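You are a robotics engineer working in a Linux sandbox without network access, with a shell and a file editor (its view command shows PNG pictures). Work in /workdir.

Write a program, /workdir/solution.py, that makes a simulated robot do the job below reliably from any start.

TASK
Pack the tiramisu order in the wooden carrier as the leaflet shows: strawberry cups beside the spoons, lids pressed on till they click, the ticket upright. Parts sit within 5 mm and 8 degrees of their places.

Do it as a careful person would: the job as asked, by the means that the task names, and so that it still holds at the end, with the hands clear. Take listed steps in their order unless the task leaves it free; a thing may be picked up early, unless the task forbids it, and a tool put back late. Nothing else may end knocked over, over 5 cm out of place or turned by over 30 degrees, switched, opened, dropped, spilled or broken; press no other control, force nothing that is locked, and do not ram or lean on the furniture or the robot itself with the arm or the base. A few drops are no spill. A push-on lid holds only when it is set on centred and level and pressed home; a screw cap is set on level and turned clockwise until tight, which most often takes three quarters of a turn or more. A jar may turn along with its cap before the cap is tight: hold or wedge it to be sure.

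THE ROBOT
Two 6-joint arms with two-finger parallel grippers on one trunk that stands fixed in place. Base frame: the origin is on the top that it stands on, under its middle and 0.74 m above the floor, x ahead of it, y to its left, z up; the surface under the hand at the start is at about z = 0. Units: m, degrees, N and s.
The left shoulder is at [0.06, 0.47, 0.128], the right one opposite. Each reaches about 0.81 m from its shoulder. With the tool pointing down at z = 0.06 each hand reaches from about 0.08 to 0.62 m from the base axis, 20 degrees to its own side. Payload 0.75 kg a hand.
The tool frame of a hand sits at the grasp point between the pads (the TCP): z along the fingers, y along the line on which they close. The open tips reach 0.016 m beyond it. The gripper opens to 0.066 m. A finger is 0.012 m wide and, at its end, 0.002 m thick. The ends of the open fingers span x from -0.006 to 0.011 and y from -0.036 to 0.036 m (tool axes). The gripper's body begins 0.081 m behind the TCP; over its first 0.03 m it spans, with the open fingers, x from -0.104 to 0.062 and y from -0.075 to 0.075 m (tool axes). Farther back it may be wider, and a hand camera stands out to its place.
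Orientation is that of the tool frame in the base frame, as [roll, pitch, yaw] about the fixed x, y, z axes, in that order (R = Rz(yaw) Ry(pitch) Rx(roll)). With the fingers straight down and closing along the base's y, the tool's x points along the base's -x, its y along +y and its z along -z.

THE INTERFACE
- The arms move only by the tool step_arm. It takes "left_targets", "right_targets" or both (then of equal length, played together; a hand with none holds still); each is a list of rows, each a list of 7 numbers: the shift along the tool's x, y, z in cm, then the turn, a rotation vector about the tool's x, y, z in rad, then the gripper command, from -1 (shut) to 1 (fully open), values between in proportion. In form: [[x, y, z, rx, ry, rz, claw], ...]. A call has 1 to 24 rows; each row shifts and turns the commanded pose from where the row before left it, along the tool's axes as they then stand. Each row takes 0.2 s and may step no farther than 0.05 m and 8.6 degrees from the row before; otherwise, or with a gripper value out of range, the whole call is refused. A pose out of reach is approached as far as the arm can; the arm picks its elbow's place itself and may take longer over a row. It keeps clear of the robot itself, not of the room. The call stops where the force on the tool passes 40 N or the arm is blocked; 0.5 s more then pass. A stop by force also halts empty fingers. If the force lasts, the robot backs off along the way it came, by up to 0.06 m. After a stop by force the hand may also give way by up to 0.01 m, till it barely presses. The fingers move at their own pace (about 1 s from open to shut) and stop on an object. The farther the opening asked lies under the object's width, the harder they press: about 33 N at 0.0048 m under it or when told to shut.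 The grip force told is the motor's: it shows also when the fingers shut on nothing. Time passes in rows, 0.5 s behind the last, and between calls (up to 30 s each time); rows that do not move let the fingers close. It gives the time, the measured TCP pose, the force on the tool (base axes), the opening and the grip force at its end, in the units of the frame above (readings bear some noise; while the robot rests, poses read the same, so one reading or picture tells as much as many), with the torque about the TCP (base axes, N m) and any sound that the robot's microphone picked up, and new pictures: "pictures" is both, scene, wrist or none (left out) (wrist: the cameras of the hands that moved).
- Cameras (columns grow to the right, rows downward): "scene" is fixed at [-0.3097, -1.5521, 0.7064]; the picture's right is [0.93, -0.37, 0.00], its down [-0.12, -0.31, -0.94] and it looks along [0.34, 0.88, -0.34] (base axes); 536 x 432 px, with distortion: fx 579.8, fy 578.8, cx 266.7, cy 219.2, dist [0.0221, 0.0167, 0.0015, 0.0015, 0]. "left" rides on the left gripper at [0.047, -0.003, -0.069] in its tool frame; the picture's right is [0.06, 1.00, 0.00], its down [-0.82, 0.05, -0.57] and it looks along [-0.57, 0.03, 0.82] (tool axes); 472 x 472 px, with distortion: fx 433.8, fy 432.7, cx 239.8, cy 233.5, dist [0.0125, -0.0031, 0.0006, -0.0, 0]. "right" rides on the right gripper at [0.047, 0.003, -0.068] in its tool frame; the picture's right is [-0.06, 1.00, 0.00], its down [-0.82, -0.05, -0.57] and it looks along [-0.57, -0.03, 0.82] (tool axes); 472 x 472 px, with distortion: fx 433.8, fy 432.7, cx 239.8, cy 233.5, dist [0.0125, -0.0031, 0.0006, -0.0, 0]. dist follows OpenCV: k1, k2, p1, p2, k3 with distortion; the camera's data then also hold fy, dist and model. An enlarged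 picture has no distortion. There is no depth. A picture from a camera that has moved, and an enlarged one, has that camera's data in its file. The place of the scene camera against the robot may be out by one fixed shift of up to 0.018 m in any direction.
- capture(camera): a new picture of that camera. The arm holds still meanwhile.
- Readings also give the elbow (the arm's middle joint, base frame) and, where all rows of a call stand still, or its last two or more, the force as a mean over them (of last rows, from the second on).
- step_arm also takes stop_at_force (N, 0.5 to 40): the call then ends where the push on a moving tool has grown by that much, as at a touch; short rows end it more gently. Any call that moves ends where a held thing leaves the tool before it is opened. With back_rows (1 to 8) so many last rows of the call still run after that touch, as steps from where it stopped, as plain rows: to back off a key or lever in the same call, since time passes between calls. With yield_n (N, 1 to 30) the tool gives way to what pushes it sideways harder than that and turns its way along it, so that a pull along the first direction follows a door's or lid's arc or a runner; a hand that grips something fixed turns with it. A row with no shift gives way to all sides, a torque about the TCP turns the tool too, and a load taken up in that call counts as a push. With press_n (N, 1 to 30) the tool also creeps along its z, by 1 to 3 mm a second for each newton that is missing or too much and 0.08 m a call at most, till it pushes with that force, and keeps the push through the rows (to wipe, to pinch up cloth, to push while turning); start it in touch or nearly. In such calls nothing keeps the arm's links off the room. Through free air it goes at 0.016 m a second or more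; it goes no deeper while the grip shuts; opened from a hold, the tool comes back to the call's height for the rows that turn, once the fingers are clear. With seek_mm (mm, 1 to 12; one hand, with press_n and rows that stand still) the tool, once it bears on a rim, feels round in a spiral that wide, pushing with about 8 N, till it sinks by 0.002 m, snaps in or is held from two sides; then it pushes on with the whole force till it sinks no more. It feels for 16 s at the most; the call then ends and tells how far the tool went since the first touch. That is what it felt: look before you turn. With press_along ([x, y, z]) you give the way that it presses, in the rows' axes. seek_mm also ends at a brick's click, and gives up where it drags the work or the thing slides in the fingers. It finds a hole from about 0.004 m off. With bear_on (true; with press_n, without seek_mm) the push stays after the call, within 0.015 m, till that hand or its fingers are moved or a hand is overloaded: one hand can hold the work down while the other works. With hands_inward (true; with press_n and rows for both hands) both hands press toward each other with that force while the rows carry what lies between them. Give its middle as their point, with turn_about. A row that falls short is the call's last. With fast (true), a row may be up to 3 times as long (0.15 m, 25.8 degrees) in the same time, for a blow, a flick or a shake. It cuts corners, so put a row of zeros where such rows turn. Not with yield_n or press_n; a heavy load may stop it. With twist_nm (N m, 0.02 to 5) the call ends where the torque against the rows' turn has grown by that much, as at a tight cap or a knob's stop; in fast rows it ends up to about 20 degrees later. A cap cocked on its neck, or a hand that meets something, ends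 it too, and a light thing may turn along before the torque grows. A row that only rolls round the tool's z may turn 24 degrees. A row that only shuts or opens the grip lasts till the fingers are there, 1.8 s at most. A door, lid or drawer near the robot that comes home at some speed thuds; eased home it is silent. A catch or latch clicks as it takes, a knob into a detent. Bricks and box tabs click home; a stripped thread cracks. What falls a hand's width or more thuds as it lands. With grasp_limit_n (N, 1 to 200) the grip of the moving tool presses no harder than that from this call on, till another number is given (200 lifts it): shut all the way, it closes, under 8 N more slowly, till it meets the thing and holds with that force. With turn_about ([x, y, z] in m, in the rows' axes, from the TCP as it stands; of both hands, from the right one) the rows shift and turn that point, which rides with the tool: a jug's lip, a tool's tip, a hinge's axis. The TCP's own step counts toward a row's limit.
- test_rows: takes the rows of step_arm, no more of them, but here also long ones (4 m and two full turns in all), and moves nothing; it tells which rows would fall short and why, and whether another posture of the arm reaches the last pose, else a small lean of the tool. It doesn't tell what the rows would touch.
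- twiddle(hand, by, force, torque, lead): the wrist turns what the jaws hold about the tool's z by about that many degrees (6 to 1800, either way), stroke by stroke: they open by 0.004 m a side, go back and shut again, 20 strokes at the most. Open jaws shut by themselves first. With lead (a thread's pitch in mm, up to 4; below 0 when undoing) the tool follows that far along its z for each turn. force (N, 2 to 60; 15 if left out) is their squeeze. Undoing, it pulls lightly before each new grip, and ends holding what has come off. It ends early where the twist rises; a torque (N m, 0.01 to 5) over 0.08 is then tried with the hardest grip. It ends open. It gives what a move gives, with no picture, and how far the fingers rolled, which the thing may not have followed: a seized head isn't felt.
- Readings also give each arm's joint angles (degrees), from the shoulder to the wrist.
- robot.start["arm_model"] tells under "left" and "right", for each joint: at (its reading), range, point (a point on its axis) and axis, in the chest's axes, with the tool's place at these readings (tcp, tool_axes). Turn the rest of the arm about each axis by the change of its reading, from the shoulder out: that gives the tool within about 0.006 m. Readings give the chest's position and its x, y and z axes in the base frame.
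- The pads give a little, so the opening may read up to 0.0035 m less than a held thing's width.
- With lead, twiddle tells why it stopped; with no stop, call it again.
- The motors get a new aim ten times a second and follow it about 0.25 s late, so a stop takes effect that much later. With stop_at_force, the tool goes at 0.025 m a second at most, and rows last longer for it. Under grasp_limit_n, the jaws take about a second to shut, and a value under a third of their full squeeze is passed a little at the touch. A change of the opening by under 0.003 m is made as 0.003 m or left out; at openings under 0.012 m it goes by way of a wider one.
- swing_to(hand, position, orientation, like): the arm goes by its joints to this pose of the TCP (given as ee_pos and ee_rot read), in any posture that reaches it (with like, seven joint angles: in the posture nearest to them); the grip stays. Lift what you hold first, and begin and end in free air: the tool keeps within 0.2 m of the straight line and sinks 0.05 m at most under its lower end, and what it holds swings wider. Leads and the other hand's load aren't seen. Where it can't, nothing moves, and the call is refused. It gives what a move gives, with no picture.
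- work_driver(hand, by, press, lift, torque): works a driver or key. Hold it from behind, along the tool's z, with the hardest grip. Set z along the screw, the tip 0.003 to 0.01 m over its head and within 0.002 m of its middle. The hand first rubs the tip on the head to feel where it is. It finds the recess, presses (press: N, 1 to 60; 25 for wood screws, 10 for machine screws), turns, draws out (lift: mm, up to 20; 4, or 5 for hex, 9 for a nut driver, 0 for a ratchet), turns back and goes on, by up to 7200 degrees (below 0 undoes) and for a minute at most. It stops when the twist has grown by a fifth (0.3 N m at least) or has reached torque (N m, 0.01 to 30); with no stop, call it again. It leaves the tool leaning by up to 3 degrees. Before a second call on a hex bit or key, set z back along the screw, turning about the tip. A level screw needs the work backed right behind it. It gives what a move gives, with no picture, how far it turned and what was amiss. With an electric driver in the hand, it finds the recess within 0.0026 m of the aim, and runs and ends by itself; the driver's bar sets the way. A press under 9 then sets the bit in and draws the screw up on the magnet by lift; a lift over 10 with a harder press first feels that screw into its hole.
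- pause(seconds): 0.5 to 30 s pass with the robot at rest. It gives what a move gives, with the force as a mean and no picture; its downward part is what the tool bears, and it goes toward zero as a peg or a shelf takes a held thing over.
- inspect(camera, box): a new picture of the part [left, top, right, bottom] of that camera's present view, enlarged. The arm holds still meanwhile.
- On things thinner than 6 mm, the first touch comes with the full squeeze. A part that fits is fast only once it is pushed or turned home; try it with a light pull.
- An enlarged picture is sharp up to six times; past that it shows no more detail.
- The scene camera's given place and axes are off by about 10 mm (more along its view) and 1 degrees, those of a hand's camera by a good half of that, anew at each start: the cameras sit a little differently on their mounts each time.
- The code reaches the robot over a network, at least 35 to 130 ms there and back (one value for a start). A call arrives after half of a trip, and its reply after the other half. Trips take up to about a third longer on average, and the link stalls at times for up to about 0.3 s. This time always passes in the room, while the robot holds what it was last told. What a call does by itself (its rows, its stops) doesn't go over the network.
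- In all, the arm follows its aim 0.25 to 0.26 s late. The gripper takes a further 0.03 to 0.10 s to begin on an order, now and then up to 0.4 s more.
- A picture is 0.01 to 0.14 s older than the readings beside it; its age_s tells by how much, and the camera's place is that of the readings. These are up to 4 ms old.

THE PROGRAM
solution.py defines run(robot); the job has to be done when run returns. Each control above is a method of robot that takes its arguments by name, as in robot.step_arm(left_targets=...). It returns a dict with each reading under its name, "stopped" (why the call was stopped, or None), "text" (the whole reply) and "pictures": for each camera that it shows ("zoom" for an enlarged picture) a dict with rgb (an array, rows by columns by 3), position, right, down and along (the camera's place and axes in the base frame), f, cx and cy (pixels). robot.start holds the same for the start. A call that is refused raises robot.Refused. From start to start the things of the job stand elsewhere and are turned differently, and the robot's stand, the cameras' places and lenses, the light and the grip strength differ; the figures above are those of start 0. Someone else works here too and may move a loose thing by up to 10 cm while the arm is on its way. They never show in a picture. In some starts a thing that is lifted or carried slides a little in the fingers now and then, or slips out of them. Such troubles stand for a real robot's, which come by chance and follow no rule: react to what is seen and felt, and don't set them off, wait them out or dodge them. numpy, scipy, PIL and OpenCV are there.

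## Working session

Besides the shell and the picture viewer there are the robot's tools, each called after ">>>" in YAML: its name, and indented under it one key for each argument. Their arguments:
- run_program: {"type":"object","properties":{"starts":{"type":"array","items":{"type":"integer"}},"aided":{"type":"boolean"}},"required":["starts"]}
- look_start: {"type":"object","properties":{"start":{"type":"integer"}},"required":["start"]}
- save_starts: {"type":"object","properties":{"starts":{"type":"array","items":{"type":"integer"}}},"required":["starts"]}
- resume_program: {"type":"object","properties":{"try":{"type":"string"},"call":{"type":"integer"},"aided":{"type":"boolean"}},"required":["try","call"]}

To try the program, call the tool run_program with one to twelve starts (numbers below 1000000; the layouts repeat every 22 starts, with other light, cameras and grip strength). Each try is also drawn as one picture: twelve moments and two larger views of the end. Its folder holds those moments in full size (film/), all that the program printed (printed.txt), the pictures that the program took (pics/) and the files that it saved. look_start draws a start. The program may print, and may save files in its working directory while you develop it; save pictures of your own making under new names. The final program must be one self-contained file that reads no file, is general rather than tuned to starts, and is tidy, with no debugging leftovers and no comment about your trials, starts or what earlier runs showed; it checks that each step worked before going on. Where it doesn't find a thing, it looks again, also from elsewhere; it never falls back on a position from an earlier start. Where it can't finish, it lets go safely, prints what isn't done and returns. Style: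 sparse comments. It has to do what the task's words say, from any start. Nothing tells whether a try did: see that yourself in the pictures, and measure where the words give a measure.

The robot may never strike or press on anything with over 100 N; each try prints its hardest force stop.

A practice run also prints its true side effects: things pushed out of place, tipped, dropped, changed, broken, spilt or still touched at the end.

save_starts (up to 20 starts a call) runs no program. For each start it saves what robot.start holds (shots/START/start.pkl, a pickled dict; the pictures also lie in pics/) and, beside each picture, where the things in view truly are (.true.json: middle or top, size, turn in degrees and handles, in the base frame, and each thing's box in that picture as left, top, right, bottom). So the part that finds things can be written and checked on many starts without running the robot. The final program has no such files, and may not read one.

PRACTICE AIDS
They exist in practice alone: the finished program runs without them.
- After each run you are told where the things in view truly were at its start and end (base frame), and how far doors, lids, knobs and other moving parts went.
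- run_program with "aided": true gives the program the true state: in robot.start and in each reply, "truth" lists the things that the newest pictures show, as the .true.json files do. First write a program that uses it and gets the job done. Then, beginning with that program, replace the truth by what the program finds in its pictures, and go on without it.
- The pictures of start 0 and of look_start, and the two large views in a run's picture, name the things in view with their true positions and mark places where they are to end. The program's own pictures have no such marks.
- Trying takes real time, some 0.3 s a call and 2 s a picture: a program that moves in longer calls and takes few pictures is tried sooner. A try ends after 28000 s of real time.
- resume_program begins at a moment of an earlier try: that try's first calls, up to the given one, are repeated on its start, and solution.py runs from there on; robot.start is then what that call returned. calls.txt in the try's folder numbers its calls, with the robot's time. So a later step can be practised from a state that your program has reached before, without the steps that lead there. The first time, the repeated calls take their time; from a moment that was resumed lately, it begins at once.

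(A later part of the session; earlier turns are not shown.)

```bash
cd /workdir && cat src/a_math.py src/b_things.py src/c_vision.py
```

```text
"""Packs the tiramisu order: ice pack, pot holder, cups, lids, spoons, ticket.

Known shapes are fitted to the hand cameras' pictures; the same fits calibrate the arms.
"""
import copy
import itertools

import cv2
import numpy as np
from scipy.spatial.transform import Rotation

MM = 1e-3
DEG = np.pi / 180
UP = np.array([0.0, 0.0, 1.0])
HANDS = ("left", "right")


class Trouble(Exception):
    """A step can't be done."""


class Blocked(Trouble):
    """An arm has no way to a pose."""


class Lost(Trouble):
    """A thing isn't seen anywhere."""


class Slipped(Trouble):
    """A held thing has left the fingers."""


# ---------------------------------------------------------------- geometry

def skew(v):
    return np.array([[0, -v[2], v[1]], [v[2], 0, -v[0]], [-v[1], v[0], 0]])


def rot(v):
    angle = np.linalg.norm(v)
    if angle < 1e-12:
        return np.eye(3)
    k = skew(np.asarray(v) / angle)
    return np.eye(3) + np.sin(angle) * k + (1 - np.cos(angle)) * k @ k


def about(axis, angle):
    """Rotations about a coordinate axis, one for each angle."""
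    R = np.zeros(np.shape(angle) + (3, 3))
    i, j = (axis + 1) % 3, (axis + 2) % 3
    R[..., axis, axis] = 1
    R[..., i, i] = R[..., j, j] = np.cos(angle)
    R[..., j, i], R[..., i, j] = np.sin(angle), -np.sin(angle)
    return R


def rotvec(R):
    axis = np.array([R[2, 1] - R[1, 2], R[0, 2] - R[2, 0], R[1, 0] - R[0, 1]]) / 2
    sine, cosine = np.linalg.norm(axis), (np.trace(R) - 1) / 2
    if cosine < -0.9:
        return Rotation.from_matrix(R).as_rotvec()
    return axis * (np.arctan2(sine, cosine) / sine if sine > 1e-12 else 1)


def pose(p=(0, 0, 0), R=None):
    T = np.zeros(np.shape(p)[:-1] + (4, 4)) + np.eye(4)
    T[..., :3, 3] = p
    if R is not None:
        T[..., :3, :3] = R
    return T


def inv(T):
    return pose(-T[:3, :3].T @ T[:3, 3], T[:3, :3].T)


def seen_from(T, cov):
    """The covariance of a twist, in the frame that lies at T in the twist's own."""
    A = adjoint(inv(T))
    return A @ cov @ A.T


def flat(x, y, yaw=0.0, z=0.0):
    return pose((x, y, z), rot(UP * yaw))


def yaw_of(T):
    return np.arctan2(T[1, 0], T[0, 0])


def apart(A, B):
    return np.linalg.norm((A - B)[:2, 3])


def twist(x):
    return pose(x[:3], rot(x[3:]))


def untwist(T):
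    return np.r_[T[:3, 3], rotvec(T[:3, :3])]


def adjoint(T):
    A = np.zeros((6, 6))
    A[:3, :3] = A[3:, 3:] = T[:3, :3]
    A[:3, 3:] = skew(T[:3, 3]) @ T[:3, :3]
    return A


def carry(T, points):
    return np.asarray(points) @ T[:3, :3].T + T[:3, 3]


def blend(A, B, shares):
    """Poses on the straight way from A to B."""
    turn = rotvec(A[:3, :3].T @ B[:3, :3])
    return np.array([pose(A[:3, 3] + (B[:3, 3] - A[:3, 3]) * s, A[:3, :3] @ rot(turn * s)) for s in shares])


def downward(p, heading, tilt=0.0):
    """The tool at p with its camera looking along the heading; tilt swings the fingers that way."""
    return pose(p, about(2, heading) @ about(1, np.pi - tilt))


def shifted(T, by):
    return pose(by) @ T


def raised(T, height):
    return shifted(T, UP * height)


def unit(v):
    return v / np.maximum(np.linalg.norm(v, axis=-1, keepdims=True), 1e-12)


def spread(*sigmas):
    """Covariance of a twist from three shifts in mm and three turns in degrees."""
    return np.diag((np.array(sigmas, float) * np.repeat([MM, DEG], 3)) ** 2)

# ---------------------------------------------------------------- the parts
# Each part's frame lies under its middle. The carrier's x points to the spoons, its y to the ticket.

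class Kind:
    def __init__(self, name, shape, solids, height, turns, round_=False):
        self.name, self.shape, self.solids, self.round = name, shape, solids, round_
        self.height = height * MM  # where its footprint shows best
        self.turns = turns  # how many yaws its footprint allows


def carrier_shape():
    solids = [box(-100, 100, -95, 95, 0, 5), box(100, 120, -80, 80, 0, 40), box(-40, 40, 95, 109, 0, 40)]
    for s in (-1, 1):
        solids += [np.sort(part * [s, s, 1], axis=0) for part in (
            box(94, 100, -95, 95, 0, 40), box(-100, 100, 89, 95, 0, 40), box(86.2, 94, -89, 89, 5, 31),
            box(-60, 60, 19.5, 22.5, 5, 13), box(77, 80, -14, 14, 5, 13))]
    slots = [box(108, 112.3, y - 9.8, y + 9.8, 0, 40) for y in SPOON_SLOTS]
    return Blocks("wood", solids, slots + [box(-31.5, 31.5, 100.3, 103.7, 0, 40)])


def spoon_profile():
    end = [(8.5 * np.sin(a), 8.5 - 8.5 * np.cos(a)) for a in np.linspace(0, np.pi / 2, 9)]
    half = end + [(8.5 - 2.75 * np.exp(-((z - 47) / 18) ** 2), z) for z in range(11, 47, 4)]
    return half + [(width, 94 - z) for width, z in half[::-1]]


def cup(name, tint):
    return Kind(name, Dessert(tint), [box(-25.5, 25.5, -25.5, 25.5, 0, 60)], 56, 1, True)


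FLOOR, LEDGE, LID_SEAT, SPOON_FLOOR, TICKET_FLOOR = np.array([5, 31, 53, 8, 20]) * MM
SPOON_SLOTS = (-60, -20, 20, 60)
RACK_SLOTS = (-5.5, 34.5, 74.5, 114.5)
RACK_TICKET, RACK_FLOOR = -85.5, 6 * MM
HOLES = tuple(itertools.product((42, -42), (48, -48)))
CARRIER = Kind("carrier", carrier_shape(), carrier_shape().solids, 25, 4)
ICE = Kind("ice pack", Hull("blue", rounded((150, 36, 24), 5)), [box(-75, 75, -18, 18, 0, 24)], 14, 1)
CARD = [box(-92.4, 92.4, -87.4, 87.4, 0, 3), box(-45, 45, -2, 2, 3, 58)]
HOLDER = Kind("pot holder", Blocks("card", CARD, holes=[np.array([x, y, 24.5, 3]) * MM for x, y in HOLES]), CARD, 2, 2)
STRAWBERRY, COFFEE = cup("strawberry cup", "red"), cup("coffee cup", "cocoa")
LID = Kind("lid", Hull("white", turned([(27.8, 0), (28.1, 2), (28.1, 9), (25.8, 14), (23, 16.3)])),
           [box(-28, 28, -28, 28, 0, 16.5)], 9, 1, True)
SPOON = Kind("spoon", Plate("wood", spoon_profile(), 2), [box(-1, 1, -8.5, 8.5, 0, 94)], 47, 1)
TICKET = Kind("ticket", Hull("yellow", rounded((60, 1.5, 85), 0)), [box(-30, 30, -1, 1, 0, 85)], 55, 1)
RACK = Kind("rack", Blocks("card", [box(-16, 16, -135, 135, 0, 30)]), [box(-16, 16, -135, 135, 0, 30)], 20, 1)
LEAFLET = Kind("leaflet", Hull("white", np.zeros((1, 3))), [box(0, 200, -212, 212, 0, 300)], 0, 1)
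FLAT = (SPOON, TICKET)
ORDER = [ICE, HOLDER] + [STRAWBERRY] * 2 + [COFFEE] * 2 + [LID] * 4 + [SPOON] * 4 + [TICKET]

# ---------------------------------------------------------------- pictures

# hue (degrees) and least saturation in the plane of log(R/G), log(G/B)
TINTS = {"wood": (10, 30, 0.24), "card": (29, 50, 0.3), "yellow": (-8, 15, 0.65), "blue": (-150, -85, 0.4),
         "red": (70, 115, 0.7), "cocoa": (44, 62, 0.33), "wood or card": (10, 50, 0.24)}


def ramp(x, at, width):
    return np.clip((x - at) / width + 0.5, 0, 1)


class View:
    """One picture of a hand camera, with the arm's readings at that moment."""

    def __init__(self, picture, arm):
        self.picture, self.arm, self.q, self.width = picture, arm, arm.q.copy(), arm.width
        self.rgb = cv2.GaussianBlur(picture["rgb"].astype(np.float32), (0, 0), 0.7)
        self.size = np.array(self.rgb.shape[1::-1])
        self.f = np.array([picture["f"], picture.get("fy", picture["f"])])
        self.c = np.array([picture["cx"], picture["cy"]])
        self.dist = np.array(picture.get("dist", np.zeros(5)), float)
        self.develop()

    def develop(self):
        self.maps = {}
        self.cover(self.arm.mount)
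        logs = np.log(cv2.GaussianBlur(self.rgb, (0, 0), 0.8) + 3)
        chroma = logs[..., :2] - logs[..., 1:]
        self.level = logs.mean(2)
        self.grey = self.arm.grey
        if self.grey is None:
            self.grey = np.zeros(2)
            for radius in (0.25, 0.12, 0.06):
                dull = self.free & (np.abs(chroma - self.grey).max(2) < radius) & (self.level > 3.6)
                if dull.mean() > 0.05:
                    self.grey = np.median(chroma[dull], axis=0)
        a, b = np.moveaxis(chroma - self.grey, 2, 0)
        self.hue, self.saturation, self.warmth = np.arctan2(a, b) / DEG, np.hypot(a, b), a + b
        self.table = min(np.percentile(self.level[self.free], 35), self.arm.table + 0.15)

    @property
    def camera(self):
        return self.arm.tool(self.q) @ self.arm.mount

    def moved(self, q):
        """The same field of view, from another posture."""
        view = copy.copy(self)
        view.q = q
        return view

    def cover(self, mount):
        """Marks the pixels that no finger hides."""
        hidden = np.zeros(self.rgb.shape[:2], np.uint8)
        for side in (-1, 1):
            corners = self.project(carry(inv(mount), finger(self.width, side)), lens=False)
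            for part in np.split(corners.round().astype(np.int32), [7]):
                cv2.fillConvexPoly(hidden, cv2.convexHull(part), 1)
        self.free = cv2.dilate(hidden, np.ones((9, 9), np.uint8)) == 0
        self.free[:2] = self.free[-2:] = self.free[:, :3] = self.free[:, -2:] = False

    def project(self, points, lens=True):
        xy = points[:, :2] / np.maximum(points[:, 2:], 0.005)
        if lens:
            k1, k2, p1, p2 = self.dist[:4]
            x, y = np.clip(xy, -1, 1).T
            r2 = x * x + y * y
            bend = k1 * r2 + k2 * r2 * r2
            xy = xy + np.c_[x * bend + 2 * p1 * x * y + p2 * (r2 + 2 * x * x),
                            y * bend + 2 * p2 * x * y + p1 * (r2 + 2 * y * y)]
        return xy * self.f + self.c

    def shows(self, uv):
        inside = ((uv >= 0) & (uv <= self.size - 1)).all(1)
        u, v = np.clip(uv, 0, self.size - 1).round().astype(int).T
        return inside & self.free[v, u]

    def map(self, tint):
        """How much each pixel looks like that material, 0 to 1."""
        if tint not in self.maps:
            if tint == "white":
                bright = self.level + 2.5 * np.clip(self.warmth, 0, 0.2)  # what lies in shade looks warmer
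                m = ramp(bright, self.table + 0.36, 0.4) * ramp(-self.saturation, -0.23, 0.1)
            elif tint == "dark":
                low, high = np.percentile(self.level, (10, 50))
                m = ramp(-self.level, -(low + high) / 2, high - low)
            else:
                low, high, least = TINTS[tint]
                m = (ramp(self.hue, low, 4) * ramp(-self.hue, -high, 4)
                     * ramp(self.saturation, least, least * 0.8))
            self.maps[tint] = m.astype(np.float32)
        return self.maps[tint]


def sample(image, uv):
    uv = uv.astype(np.float32)
    return cv2.remap(image, uv[..., 0], uv[..., 1], cv2.INTER_LINEAR, borderMode=cv2.BORDER_REPLICATE)


def profiles(image, uv, normal, steps):
    along = np.c_[-normal[:, 1], normal[:, 0]]
    line = uv[:, None] + steps[None, :, None] * normal[:, None]
    return sum(sample(image, line + k * along[:, None]) for k in (-1.5, 0, 1.5)) / 3


def peak(score, steps):
    rows = np.arange(len(score))
    best = score.argmax(1)
    at = np.clip(best, 1, score.shape[1] - 2)
    left, top, right = score[rows, at - 1], score[rows, at], score[rows, at + 1]
    nudge = np.clip(0.5 * (left - right) / np.minimum(left - 2 * top + right, -1e-6), -1, 1)
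    return steps[at] + nudge * (steps[1] - steps[0]), np.where(best == at, top, 0)


def find_edges(view, tint, uv, normal, kind, reach):
    """Offset of the edge along each normal, and how far to trust it."""
    offset, weight = np.zeros(len(uv)), np.zeros(len(uv))
    if reach > FINE:
        steps = np.arange(-reach - 4, reach + 4.5)
        near = 1 - 0.3 * (steps[4:-4] / reach) ** 2
        for which, image, gain in ((RIM, view.map(tint), 1.0), (SLOT, view.level, 1.5)):
            rows = kind == which
            if rows.any():
                line = profiles(image, uv[rows], normal[rows], steps)
                fall = sum(line[:, 4 - k:-4 - k] - line[:, 4 + k:len(steps) - 4 + k] for k in (1, 2, 3, 4))
                offset[rows], strength = peak(fall * gain / 4 * near, steps[4:-4])
                weight[rows] = ramp(strength, 0.4, 0.4)
    else:
        steps = np.arange(-reach - 1.5, reach + 1.6, 0.5)
        line = profiles(view.rgb, uv, normal, steps)
        change = line[:, :-4] - line[:, 4:]
        grey = change.mean(2)
        score = np.sqrt(grey ** 2 + 2 * ((change - grey[..., None]) ** 2).mean(2))
        score = np.where((kind == SLOT)[:, None], grey, score)
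        offset, strength = peak(score, steps[2:-2])
        weight = ramp(strength, 8, 10) * np.where(kind == CREASE, 0.3, 1)
    return offset, weight * view.shows(uv + normal * offset[:, None])


class Fit:
    """A shape's pose in the camera's frame, from its edges and a guess with covariance."""

    def __init__(self, view, shape, guess, cov, behind=()):
        self.view, self.shape, self.behind = view, shape, behind
        self.guess, self.prior, self.M = guess, np.linalg.inv(cov), guess
        self.info, self.support, self.edged, self.count = np.zeros((6, 6)), 0.0, 0.0, 0

    def foresee(self):
        """The covariance that the edges in view would leave."""
        points, uv, normal, kind = self.outline()
        self.solve(points, uv, normal, np.where(kind == CREASE, 0.3, 1), 0.7, rounds=1)
        return self.cov

    def settle(self, reach):
        """Moves the shape onto edges that lie within so many pixels."""
        view, shape = self.view, self.shape
        if reach > 12:
            self.slide(reach)
        for step in (24, 18, 12, 12, 8, 5, 5, FINE, 2, 2):
            if step <= max(reach, FINE):
                points, uv, normal, kind = self.outline()
                if len(points) < 8:
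                    return self
                offset, weight = find_edges(view, shape.tint, uv, normal, kind, step)
                self.solve(points, uv + normal * offset[:, None], normal, weight, max(0.7, step / 3))
        sure = kind != CREASE
        miss = np.abs(((view.project(carry(self.M, points)) - uv) * normal).sum(1) - offset)
        good = (weight > 0.25) & (miss < 1.3) & sure
        inner = sample(view.map(shape.tint), np.array([uv - 3 * normal, uv - 8 * normal])).max(0)
        self.count = int((good & ((inner > 0.3) | (kind != RIM))).sum())
        self.support, self.edged = np.array([self.count, good.sum()]) / max(sure.sum(), 8)
        return self

    def outline(self):
        eye = inv(self.M)[:3, 3]
        points, along, out, kind = self.shape.edges(eye)
        here = carry(self.M, points)
        uv = self.view.project(here)
        tangent = unit(self.view.project(carry(self.M, points + along * 1e-4)) - uv)
        normal = np.c_[-tangent[:, 1], tangent[:, 0]]
        outward = self.view.project(carry(self.M, points + out * 1e-4)) - uv
        normal *= np.where((normal * outward).sum(1) < 0, -1, 1)[:, None]
        keep = (here[:, 2] > 0.02) & self.view.shows(uv)
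        for solids, M, alike in self.behind:  # no edge shows against a thing that looks alike
            back = inv(M)
            keep &= ~hides(solids, back[:3, 3], carry(back, here), alike * 4 * MM, alike)
        return points[keep], uv[keep], normal[keep], kind[keep]

    def slide(self, reach):
        """Shifts the whole outline to where the colours suit it best."""
        points, uv, normal, kind = self.outline()
        rim = kind == RIM
        if rim.sum() < 8:
            return
        points, uv, normal = points[rim], uv[rim], normal[rim]
        image = np.where(self.view.free, self.view.map(self.shape.tint), np.nan)
        grid = np.arange(-reach, reach + 1, 3.0)
        shifts = np.stack(np.meshgrid(grid, grid), -1).reshape(-1, 1, 2)
        score = sum(np.nan_to_num(sample(image, uv + shifts - k * normal)
                                  - sample(image, uv + shifts + k * normal)).mean(1) for k in (3, 8))
        best = shifts[np.argmax(score - 0.15 * (shifts[:, 0] ** 2).sum(1) / reach ** 2), 0]
        self.solve(points, uv + best, normal, np.full(len(uv), 0.3), 30)

    def solve(self, points, target, normal, weight, scale, rounds=4):
        for _ in range(rounds):
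            here = carry(self.M, points)
            miss = ((self.view.project(here) - target) * normal).sum(1)
            slope = normal * self.view.f / here[:, 2:]
            slope = np.c_[slope, -(slope * here[:, :2]).sum(1) / here[:, 2]] @ self.M[:3, :3]
            J = np.c_[slope, np.cross(points, slope)]
            # neighbouring samples share their errors
            w = weight / (1 + (miss / scale) ** 2) ** 2 / (4 * min(scale, 2) ** 2)
            self.info = J.T @ (J * w[:, None])
            pull = J.T @ (w * miss) + self.prior @ untwist(inv(self.guess) @ self.M)
            self.M = self.M @ twist(-np.linalg.solve(self.info + self.prior, pull))

    @property
    def cov(self):
        return np.linalg.inv(self.info + self.prior)

    @property
    def good(self):
        return self.support > 0.4 and self.support + self.edged > 1.2 and self.count >= 20

    @property
    def T(self):
        """Where the shape is as the camera's arm reckons."""
        return self.view.camera @ self.M
```

```bash
cd /workdir && cat src/d_arm.py src/g_plan.py
```

```text
# ---------------------------------------------------------------- arms

JOINTS = [0, 1, 3, 4, 5, 6]
OPEN = 66 * MM
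STIFFNESS = np.array([43, 265, 227, 10, 37, 10])  # of the joints, N m / rad
# joint offsets, shift of the arm's base, length and turn of the hand
ERROR_SIZES = np.r_[np.array([1.3, 0.7, 0.7, 3, 2.5, 2.5]) * DEG, [1.5 * MM] * 4, [0.4 * DEG] * 3]
# how far the reckoned pose of a hand may be off, as its calibration goes on
UNTRIED, TRIED, CALIBRATED = (spread(*[shift] * 3, *[turn] * 3) for shift, turn in ((10, 3), (3, 0.8), (1.2, 0.3)))


def camera_pose(picture):
    axes = np.array([picture["right"], picture["down"], picture["along"]]).T
    return pose(picture["position"], Rotation.from_matrix(axes).as_matrix())


class Arm:
    """Kinematics, calibration and motion of one arm. Angles q are those that the motors read."""

    def __init__(self, robot, hand):
        self.robot, self.hand, start = robot, hand, robot.start
        model = start["arm_model"][hand]
        chest = np.array([0, 0, start["chest position"][2]]).round(3)
        points, axes = (np.array(model[key])[JOINTS] for key in ("point", "axis"))
        self.shoulder = points[1] + chest
        self.upper, self.fore, self.palm = np.linalg.norm(
            [points[2] - points[1], points[4] - points[2], model["tcp"] - points[4]], axis=1)
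        at = self.solve(pose(model["tcp"] + chest, np.array(model["tool_axes"]).T))
        signs = np.sign((axes * self.frames(at)[1]).sum(1))
        room = (np.array(model["range"]) - np.array(model["at"])[:, None])[JOINTS] * DEG
        self.limits = np.sort(at[:, None] + signs[:, None] * room)
        self.errors = np.zeros(len(ERROR_SIZES))
        self.doubt = UNTRIED
        self.droop = np.zeros(6)
        self.claw, self.partner, self.clicked = 1.0, None, False
        self.load, self.hold, self.grip, self.loose = None, None, None, None
        self.grey, self.table = None, np.inf
        self.failures = []
        self.read(start)
        self.command = self.q + self.lags(self.q)[0]
        self.mount = inv(self.chain(self.q)) @ camera_pose(start["pictures"][hand])

    def read(self, reply):
        turn = Rotation.from_euler("xyz", reply[self.hand + "_ee_rot"], degrees=True)
        self.q = self.solve(pose(reply[self.hand + "_ee_pos"], turn.as_matrix()))
        self.width = reply[self.hand + "_width"]
        self.clicked |= any(sound in str(reply.get("heard")) for sound in ("snap", "click"))

    def frames(self, q):
        """Tool pose, joint axes, elbow and wrist."""
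        waist = about(2, q[..., 0])
        fore = waist @ about(1, q[..., 1] + q[..., 2])
        rolled = fore @ about(0, q[..., 3])
        hand = rolled @ about(1, q[..., 4]) @ about(0, q[..., 5])
        elbow = self.shoulder + self.upper * (waist @ about(1, q[..., 1]))[..., 0]
        wrist = elbow + self.fore * fore[..., 0]
        axes = [waist[..., 2], waist[..., 1], waist[..., 1], fore[..., 0], rolled[..., 1], hand[..., 0]]
        tool = pose(wrist + self.palm * hand[..., 0], hand @ about(1, np.pi / 2))
        return tool, np.stack(axes, -2), elbow, wrist

    def chain(self, q):
        return self.frames(q)[0]

    def solve(self, T):
        """Joint angles for a pose; the elbow is straight where it is out of reach."""
        x, y, z = np.moveaxis(T[..., :3, 3] - self.palm * T[..., :3, 2] - self.shoulder, -1, 0)
        cosine = (x * x + y * y + z * z - self.upper ** 2 - self.fore ** 2) / (2 * self.upper * self.fore)
        waist, elbow = np.arctan2(y, x), np.arccos(np.clip(cosine, -1, 1))
        shoulder = -np.arctan2(z, np.hypot(x, y)) - np.arctan2(
            self.fore * np.sin(elbow), self.upper + self.fore * np.cos(elbow))
        N = about(1, -shoulder - elbow) @ about(2, -waist) @ T[..., :3, :3] @ about(1, -np.pi / 2)
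        return np.stack([waist, shoulder, elbow, np.arctan2(N[..., 1, 0], -N[..., 2, 0]),
                         np.arccos(np.clip(N[..., 0, 0], -1, 1)), np.arctan2(N[..., 0, 1], N[..., 0, 2])], -1)

    def ends(self):
        return pose(self.errors[6:9]), twist(np.r_[0, 0, self.errors[9:]])

    def tool(self, q=None):
        """Where the tool truly is."""
        base, hand = self.ends()
        return base @ self.chain((self.q if q is None else q) + self.errors[:6]) @ hand

    def angles(self, T):
        base, hand = self.ends()
        return self.solve(inv(base) @ T @ inv(hand)) - self.errors[:6]

    def strain(self, q):
        """0 for an easy posture, 1 and more at a limit or a singularity."""
        room = np.minimum(q - self.limits[:, 0], self.limits[:, 1] - q).min(-1) / DEG
        elbow, roll, pitch = np.moveaxis(q[..., 2:5], -1, 0) / DEG
        return np.max([(16 - room) / 12, (50 - elbow) / 34, (40 - pitch) / 25, (np.abs(roll) - 70) / 60,
                       0 * room], axis=0)

    def shyness(self, q):
        """A cost for postures like those in which the present step has failed."""
        return sum(np.exp(-((q - failure) ** 2).sum(-1) / (25 * DEG) ** 2) for failure in self.failures)

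    def send(self, commands, **options):
        """Plays joint commands as rows. Returns the last reply and whether all rows ran."""
        rows, previous = [], self.command
        for command in commands:
            step = untwist(inv(self.chain(previous)) @ self.chain(command))
            parts = int(max(np.linalg.norm(step[:3]) / 0.046, np.linalg.norm(step[3:]) / (8 * DEG))) + 1
            for q in np.linspace(previous, command, parts + 1)[1:]:
                step = untwist(inv(self.chain(previous)) @ self.chain(q))
                rows.append([*map(float, step[:3] * 100), *map(float, step[3:]), float(self.claw)])
                previous = q
        for first in range(0, len(rows), 24):
            try:
                reply = self.robot.step_arm(**{self.hand + "_targets": rows[first:first + 24]}, **options)
            except self.robot.Refused as refusal:
                raise Trouble(f"a move of the {self.hand} arm was refused") from refusal
            self.read(reply)
            self.partner.read(reply)
            whole = not reply["stopped"] and not any("out of reach" in key for key in reply)
            if not whole:
                previous, self.droop = self.q, np.zeros(6)
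                break
        self.command = previous
        if self.load and (self.width < self.hold.width / 4 or "left the tool" in str(reply["stopped"])):
            raise Slipped(f"the {self.load.kind.name} slipped out of the fingers")
        return reply, whole

    def paced(self, path, pace):
        """Rows' worth of a joint path, eased at both ends."""
        poses = self.chain(path)
        shift = np.linalg.norm(np.diff(poses[:, :3, 3], axis=0), axis=1)
        turn = Rotation.from_matrix(poses[:-1, :3, :3].transpose(0, 2, 1) @ poses[1:, :3, :3]).magnitude()
        done = np.r_[0, np.cumsum(np.maximum(shift / pace, turn / min(7 * DEG, 4 * pace)) + 1e-9)]
        for count in itertools.count(1):
            steps = np.minimum(np.minimum(np.arange(count) + 1, count - np.arange(count)) * 0.3, 1)
            if steps.sum() >= done[-1]:
                marks = np.cumsum(steps) / steps.sum() * done[-1]
                return np.array([np.interp(marks, done, joint) for joint in path.T]).T

    def lags(self, q):
        """How far the commands must lead the joints, against gravity and against friction."""
        inner, outer = (np.hypot(*(p - self.shoulder)[:2]) for p in self.frames(q)[2:])
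        sag = np.array([0, -2.7 * outer, -1.1 * (outer - inner), 0, 0, 0])
        return sag * DEG, np.array([0.13, 2 * outer, 0.1 + 0.7 * abs(outer - inner), 0.07, 0.14, 0.11]) * DEG

    def follow(self, path, pace=0.04, **options):
        """Moves along a joint path, and learns what droop the model of the lags leaves."""
        before = mark = self.q
        lead, ways, commands = self.command - before, np.zeros(6), []
        for q in self.paced(np.vstack([before, path]), pace):
            going = np.abs(q - mark) > 0.05 * DEG
            ways, mark = np.where(going, np.sign(q - mark), ways), np.where(going, q, mark)
            sag, friction = self.lags(q)
            commands.append(q + np.where(ways != 0, sag + self.droop + ways * friction, lead))
        reply, whole = self.send(commands + commands[-1:], **options)
        if whole:
            lag = self.command - self.q - sag
            moved = ways * (self.q - before) > 0.15 * DEG
            self.droop = np.where(moved, lag - ways * friction, np.clip(self.droop, lag - friction, lag + friction))
        return reply, whole

    def glide(self, goal, pace=0.02, **options):
        return self.follow(self.angles(blend(self.tool(), goal, np.linspace(0, 1, 7)[1:])), pace, **options)

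    def fingers(self, width, **options):
        self.claw = 2 * min(width / OPEN, 1) - 1
        return self.send([self.command], **options)[0]

    def error(self, goal, point):
        T = self.tool()
        return np.r_[carry(goal, point) - carry(T, point), rotvec(goal[:3, :3] @ T[:3, :3].T)]

    def jacobian(self, point):
        T, axes, elbow, wrist = self.frames(self.q)
        levers = carry(T, point) - [self.shoulder, self.shoulder, elbow, wrist, wrist, wrist]
        return np.c_[np.cross(axes, levers), axes].T

    def correct(self, error, point):
        weights = 1 / np.r_[0.3 * MM, 0.3 * MM, 0.6 * MM, [0.3 * DEG] * 3]
        J = self.jacobian(point) * weights[:, None]
        change = np.linalg.solve(J.T @ J + np.eye(6) / (1.5 * DEG) ** 2, J.T @ (error * weights))
        return self.follow([self.q + change], 0.02)

    def push(self, point):
        """The downward force at a point, but for a constant, from how far shoulder and elbow trail."""
        levers = -self.jacobian(point)[2, 1:3]
        return levers @ (self.droop * STIFFNESS)[1:3] / (levers @ levers)

    def descend(self, goal, point, gate, gauge):
        """Lowers a point that rides with the tool, plumb over its goal from the gate's height on.

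        The gauge scales a sideways error so that 1 is just near enough. Returns how high over the goal
        the point ends: more than a little if something bears it.
        """
        error, patience = self.error(goal, point), 10
        pushes, free = [self.push(point)], self.droop
        for _ in range(45):
            height = -error[2]
            if height < 0.7 * MM:
                break
            room = height - gate - 4 * MM
            step = np.clip(room if height > gate else (gate - height) / 2, 2.5 * MM, 8 * MM)
            off = np.linalg.norm(gauge @ error[:2]) > 1 or abs(error[3:]).max() > 0.8 * DEG
            if off and patience and height > gate + 1.5 * MM:
                step = min(room / 2, 8 * MM)
                patience -= step < 2.5 * MM
            error *= 0.9 if np.hypot(*error[:2]) > 2 * MM else 0.7 if height > gate else 0.4
            step = min(step, height + 0.3 * MM)
            error[2] = -step
            whole = self.correct(error, point)[1]
            error = self.error(goal, point)
            load = self.push(point) - np.median(pushes)
            stalled = height + error[2] < step / 2 and len(pushes) > 2
            delicate = self.load and -error[2] < gate + 3 * MM
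            if not whole or load > (4.5 if stalled else 8) * (1 if delicate else 1.7):
                break
            if load < 1.5 or len(pushes) < 3:
                pushes.append(self.push(point))
                free = self.droop if -error[2] > gate + 2 * MM else free
        self.droop = free
        return -error[2]

    def relax(self):
        """Stops pushing on whatever the tool bears on."""
        self.send([self.q + self.lags(self.q)[0] + self.droop])

    def press(self, point):
        """Presses a point that rides with the tool straight down, harder and harder, until it clicks."""
        rest, give = self.command, -self.jacobian(point)[2] / STIFFNESS
        for force in range(6, 46, 3):
            if self.clicked:
                break
            reply, whole = self.send([rest + give * force] * 2)
            if not whole:
                return
            if np.linalg.norm(reply[self.hand + "_wrist_force"]) > 35:
                break
        self.send([rest])

# ---------------------------------------------------------------- choosing grips

class Hold:
    """A way to take a part; lengths in mm."""

    def __init__(self, headings, height, depth, width, opening, squeeze, back=0, cost=0.0):
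        self.headings = np.array(headings) * DEG  # of the tool in the part's frame
        self.height, self.back = height * MM, back * MM  # of the grip on the part
        self.pad = np.array([2 * MM, 0, TIP - depth * MM])  # of the grip on the tool
        self.width, self.opening, self.squeeze, self.cost = width * MM, opening * MM, squeeze, cost
        self.thin = width < 3  # the hand's own camera then sees the part edge on
        self.turns = pose(np.zeros((len(headings), 3)), about(2, self.headings - self.headings[0]))

    def grasps(self, tilt):
        point = about(2, self.headings[0]) @ [-self.back, 0, self.height + 4 * MM * abs(np.sin(tilt))]
        return self.turns @ downward(point, self.headings[0], tilt) @ pose(-self.pad)


ANY = range(0, 360, 15)
CUP_HOLD = Hold(ANY, 57, 13, 51, 66, 10)
HOLDS = {ICE: [Hold((0, 180), 17.5, 5, 36, 52, 20)], HOLDER: [Hold((0, 180), 46, 10, 4, 26, 20)],
         STRAWBERRY: [CUP_HOLD], COFFEE: [CUP_HOLD], LID: [Hold(ANY, 7, 4, 56, 66, 10)],
         SPOON: [Hold((90, 270), 84, 9, 2, 22, 20), Hold((0, 180), 82, 7, 17, 36, 15, cost=0.8)],
         TICKET: [Hold((0, 180), 74, 9, 0.6, 22, 20), Hold((0, 180), 74, 9, 0.6, 22, 20, back=20, cost=0.3)]}
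# how high over its seat a part meets its opening, and how well centred it must be there along x and y (mm)
ENTRY = {ICE: (8, 1.2, 0.7), HOLDER: (9, 0.6, 0.6), STRAWBERRY: (29, 1.3, 1.3), COFFEE: (29, 1.3, 1.3),
         LID: (7, 0.8, 0.8), SPOON: (32, 0.5, 2), TICKET: (20, 0.9, 0.5)}
TILTS = np.arange(-48, 49, 8) * DEG
# where one arm may leave a thing for the other, or hold it out
SPOTS = np.array([flat(x, y) for x in np.arange(0.1, 0.55, 0.04) for y in np.arange(-0.2, 0.21, 0.04)])
MEETINGS = np.array([flat(x, y, yaw * DEG, 0.12) for x in (0.22, 0.3, 0.38) for y in (-0.08, 0, 0.08) for yaw in ANY])


def effort(room, arm, poses, thing, opening, leeway=0):
    """How awkward each tool pose is for taking or leaving a thing; infinite where it can't be had."""
    q = arm.angles(poses)
    strain = np.maximum(arm.strain(q), arm.strain(arm.angles(raised(poses, 0.045))))
    cost = np.where(strain < 0.97 + 0.12 * leeway, 3 * np.maximum(strain - 0.4, 0) ** 2, np.inf)
    cost += 0.2 * (q[:, 5] / np.pi) ** 2 + 0.6 * (1 + poses[:, 2, 2]) + arm.shyness(q)
    cost += 2 * np.maximum(0, -poses[:, 1, 3] * np.sign(arm.shoulder[1]))
    ok = np.isfinite(cost)
    gap = clearance(arm, poses[ok], hand_balls(opening), room.obstacles(arm, thing, partner_at=[]), -1)
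    cost[ok] += np.where(gap > (0.5 - 2 * leeway) * MM, np.maximum(1 - gap / 0.012, 0) ** 2, np.inf)
    return cost


def turn_cost(kind, angle):
    """The ticket should keep its printed side the way the leaflet shows."""
    return (kind is TICKET) * 0.6 * (1 - np.cos(angle))


def plan(room, thing, source, target):
    """The cost, arm, hold and grasp of the best way to carry a thing between two poses in one go."""
    best = np.inf, None, None, None
    for arm, hold, tilt in itertools.product(room.arms, HOLDS[thing.kind], TILTS):
        grasps = hold.grasps(tilt)
        end_on = (thing.kind in FLAT) * np.exp(-((tilt / DEG + 35) / 14) ** 2)  # as its camera would see it
        cost = hold.cost + end_on + effort(room, arm, source @ grasps, thing, hold.opening)
        if cost.min() < best[0]:
            turning = turn_cost(thing.kind, hold.headings[:, None] - hold.headings)
            cost += (effort(room, arm, target @ grasps, thing, hold.opening) + turning).min(1)
            if cost.min() < best[0]:
                best = cost.min(), arm, hold, grasps[cost.argmin()]
    return best


def plan_handover(room, thing, hold, target):
    """The giving arm and its grasp, where it holds the thing out, and the other arm's grasp."""
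    grasps, options = np.vstack([hold.grasps(tilt * DEG) for tilt in range(24, 65, 8)]), []

    def ways(arm, ends):
        costs = np.min([effort(room, arm, end @ grasps, thing, hold.opening) + extra for end, extra in ends], axis=0)
        return [(grasp, cost + effort(room, arm, MEETINGS @ grasp, thing, hold.opening))
                for grasp, cost in zip(grasps, costs) if cost < np.inf]

    for giver in room.arms:
        ends = zip(target @ hold.turns, turn_cost(thing.kind, hold.headings))
        for (first, a), (second, b) in itertools.product(ways(giver, [(thing.T, 0)]), ways(giver.partner, ends)):
            meeting = MEETINGS[np.argmin(a + b)]
            passing = pose(np.outer(np.linspace(-0.04, 0.04, 5), UP)) @ meeting @ second
            gap = clearance(giver.partner, passing, hand_balls(OPEN), [(hand_solids(OPEN), False, meeting @ first)])
            if gap.min() > 0.01 and min(a + b) < np.inf:
                options.append((min(a + b) - 30 * gap.min(), giver, first, meeting, second))
    if not options:
        raise Trouble(f"the {thing.kind.name} can't be brought to its place")
    return min(options, key=lambda option: option[0])[1:]


def best_turn(room, arm, target):
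    """Of the turns in which the held thing looks the same, the easiest one at the target."""
    thing, hold = arm.load, arm.hold
    cost = effort(room, arm, target @ hold.turns @ inv(arm.grip), thing, hold.opening, leeway=1)
    cost += turn_cost(thing.kind, hold.headings - hold.headings[0])
    if np.isinf(cost.min()):
        raise Trouble(f"the {thing.kind.name} can't be brought to its place")
    return hold.turns[cost.argmin()]


def seats(kind):
    """Where parts of a kind belong, in the carrier's frame."""
    holes = [flat(x * MM, y * MM, 0, FLOOR) for x, y in HOLES]
    return {ICE: [pose(UP * FLOOR)], HOLDER: [pose(UP * LEDGE)], STRAWBERRY: holes[:2], COFFEE: holes[2:],
            LID: [raised(hole, LID_SEAT) for hole in holes],
            SPOON: [flat(110.15 * MM, y * MM, 0, SPOON_FLOOR) for y in SPOON_SLOTS[::-1]],
            TICKET: [flat(0, 102 * MM, 0, TICKET_FLOOR)]}[kind]
```

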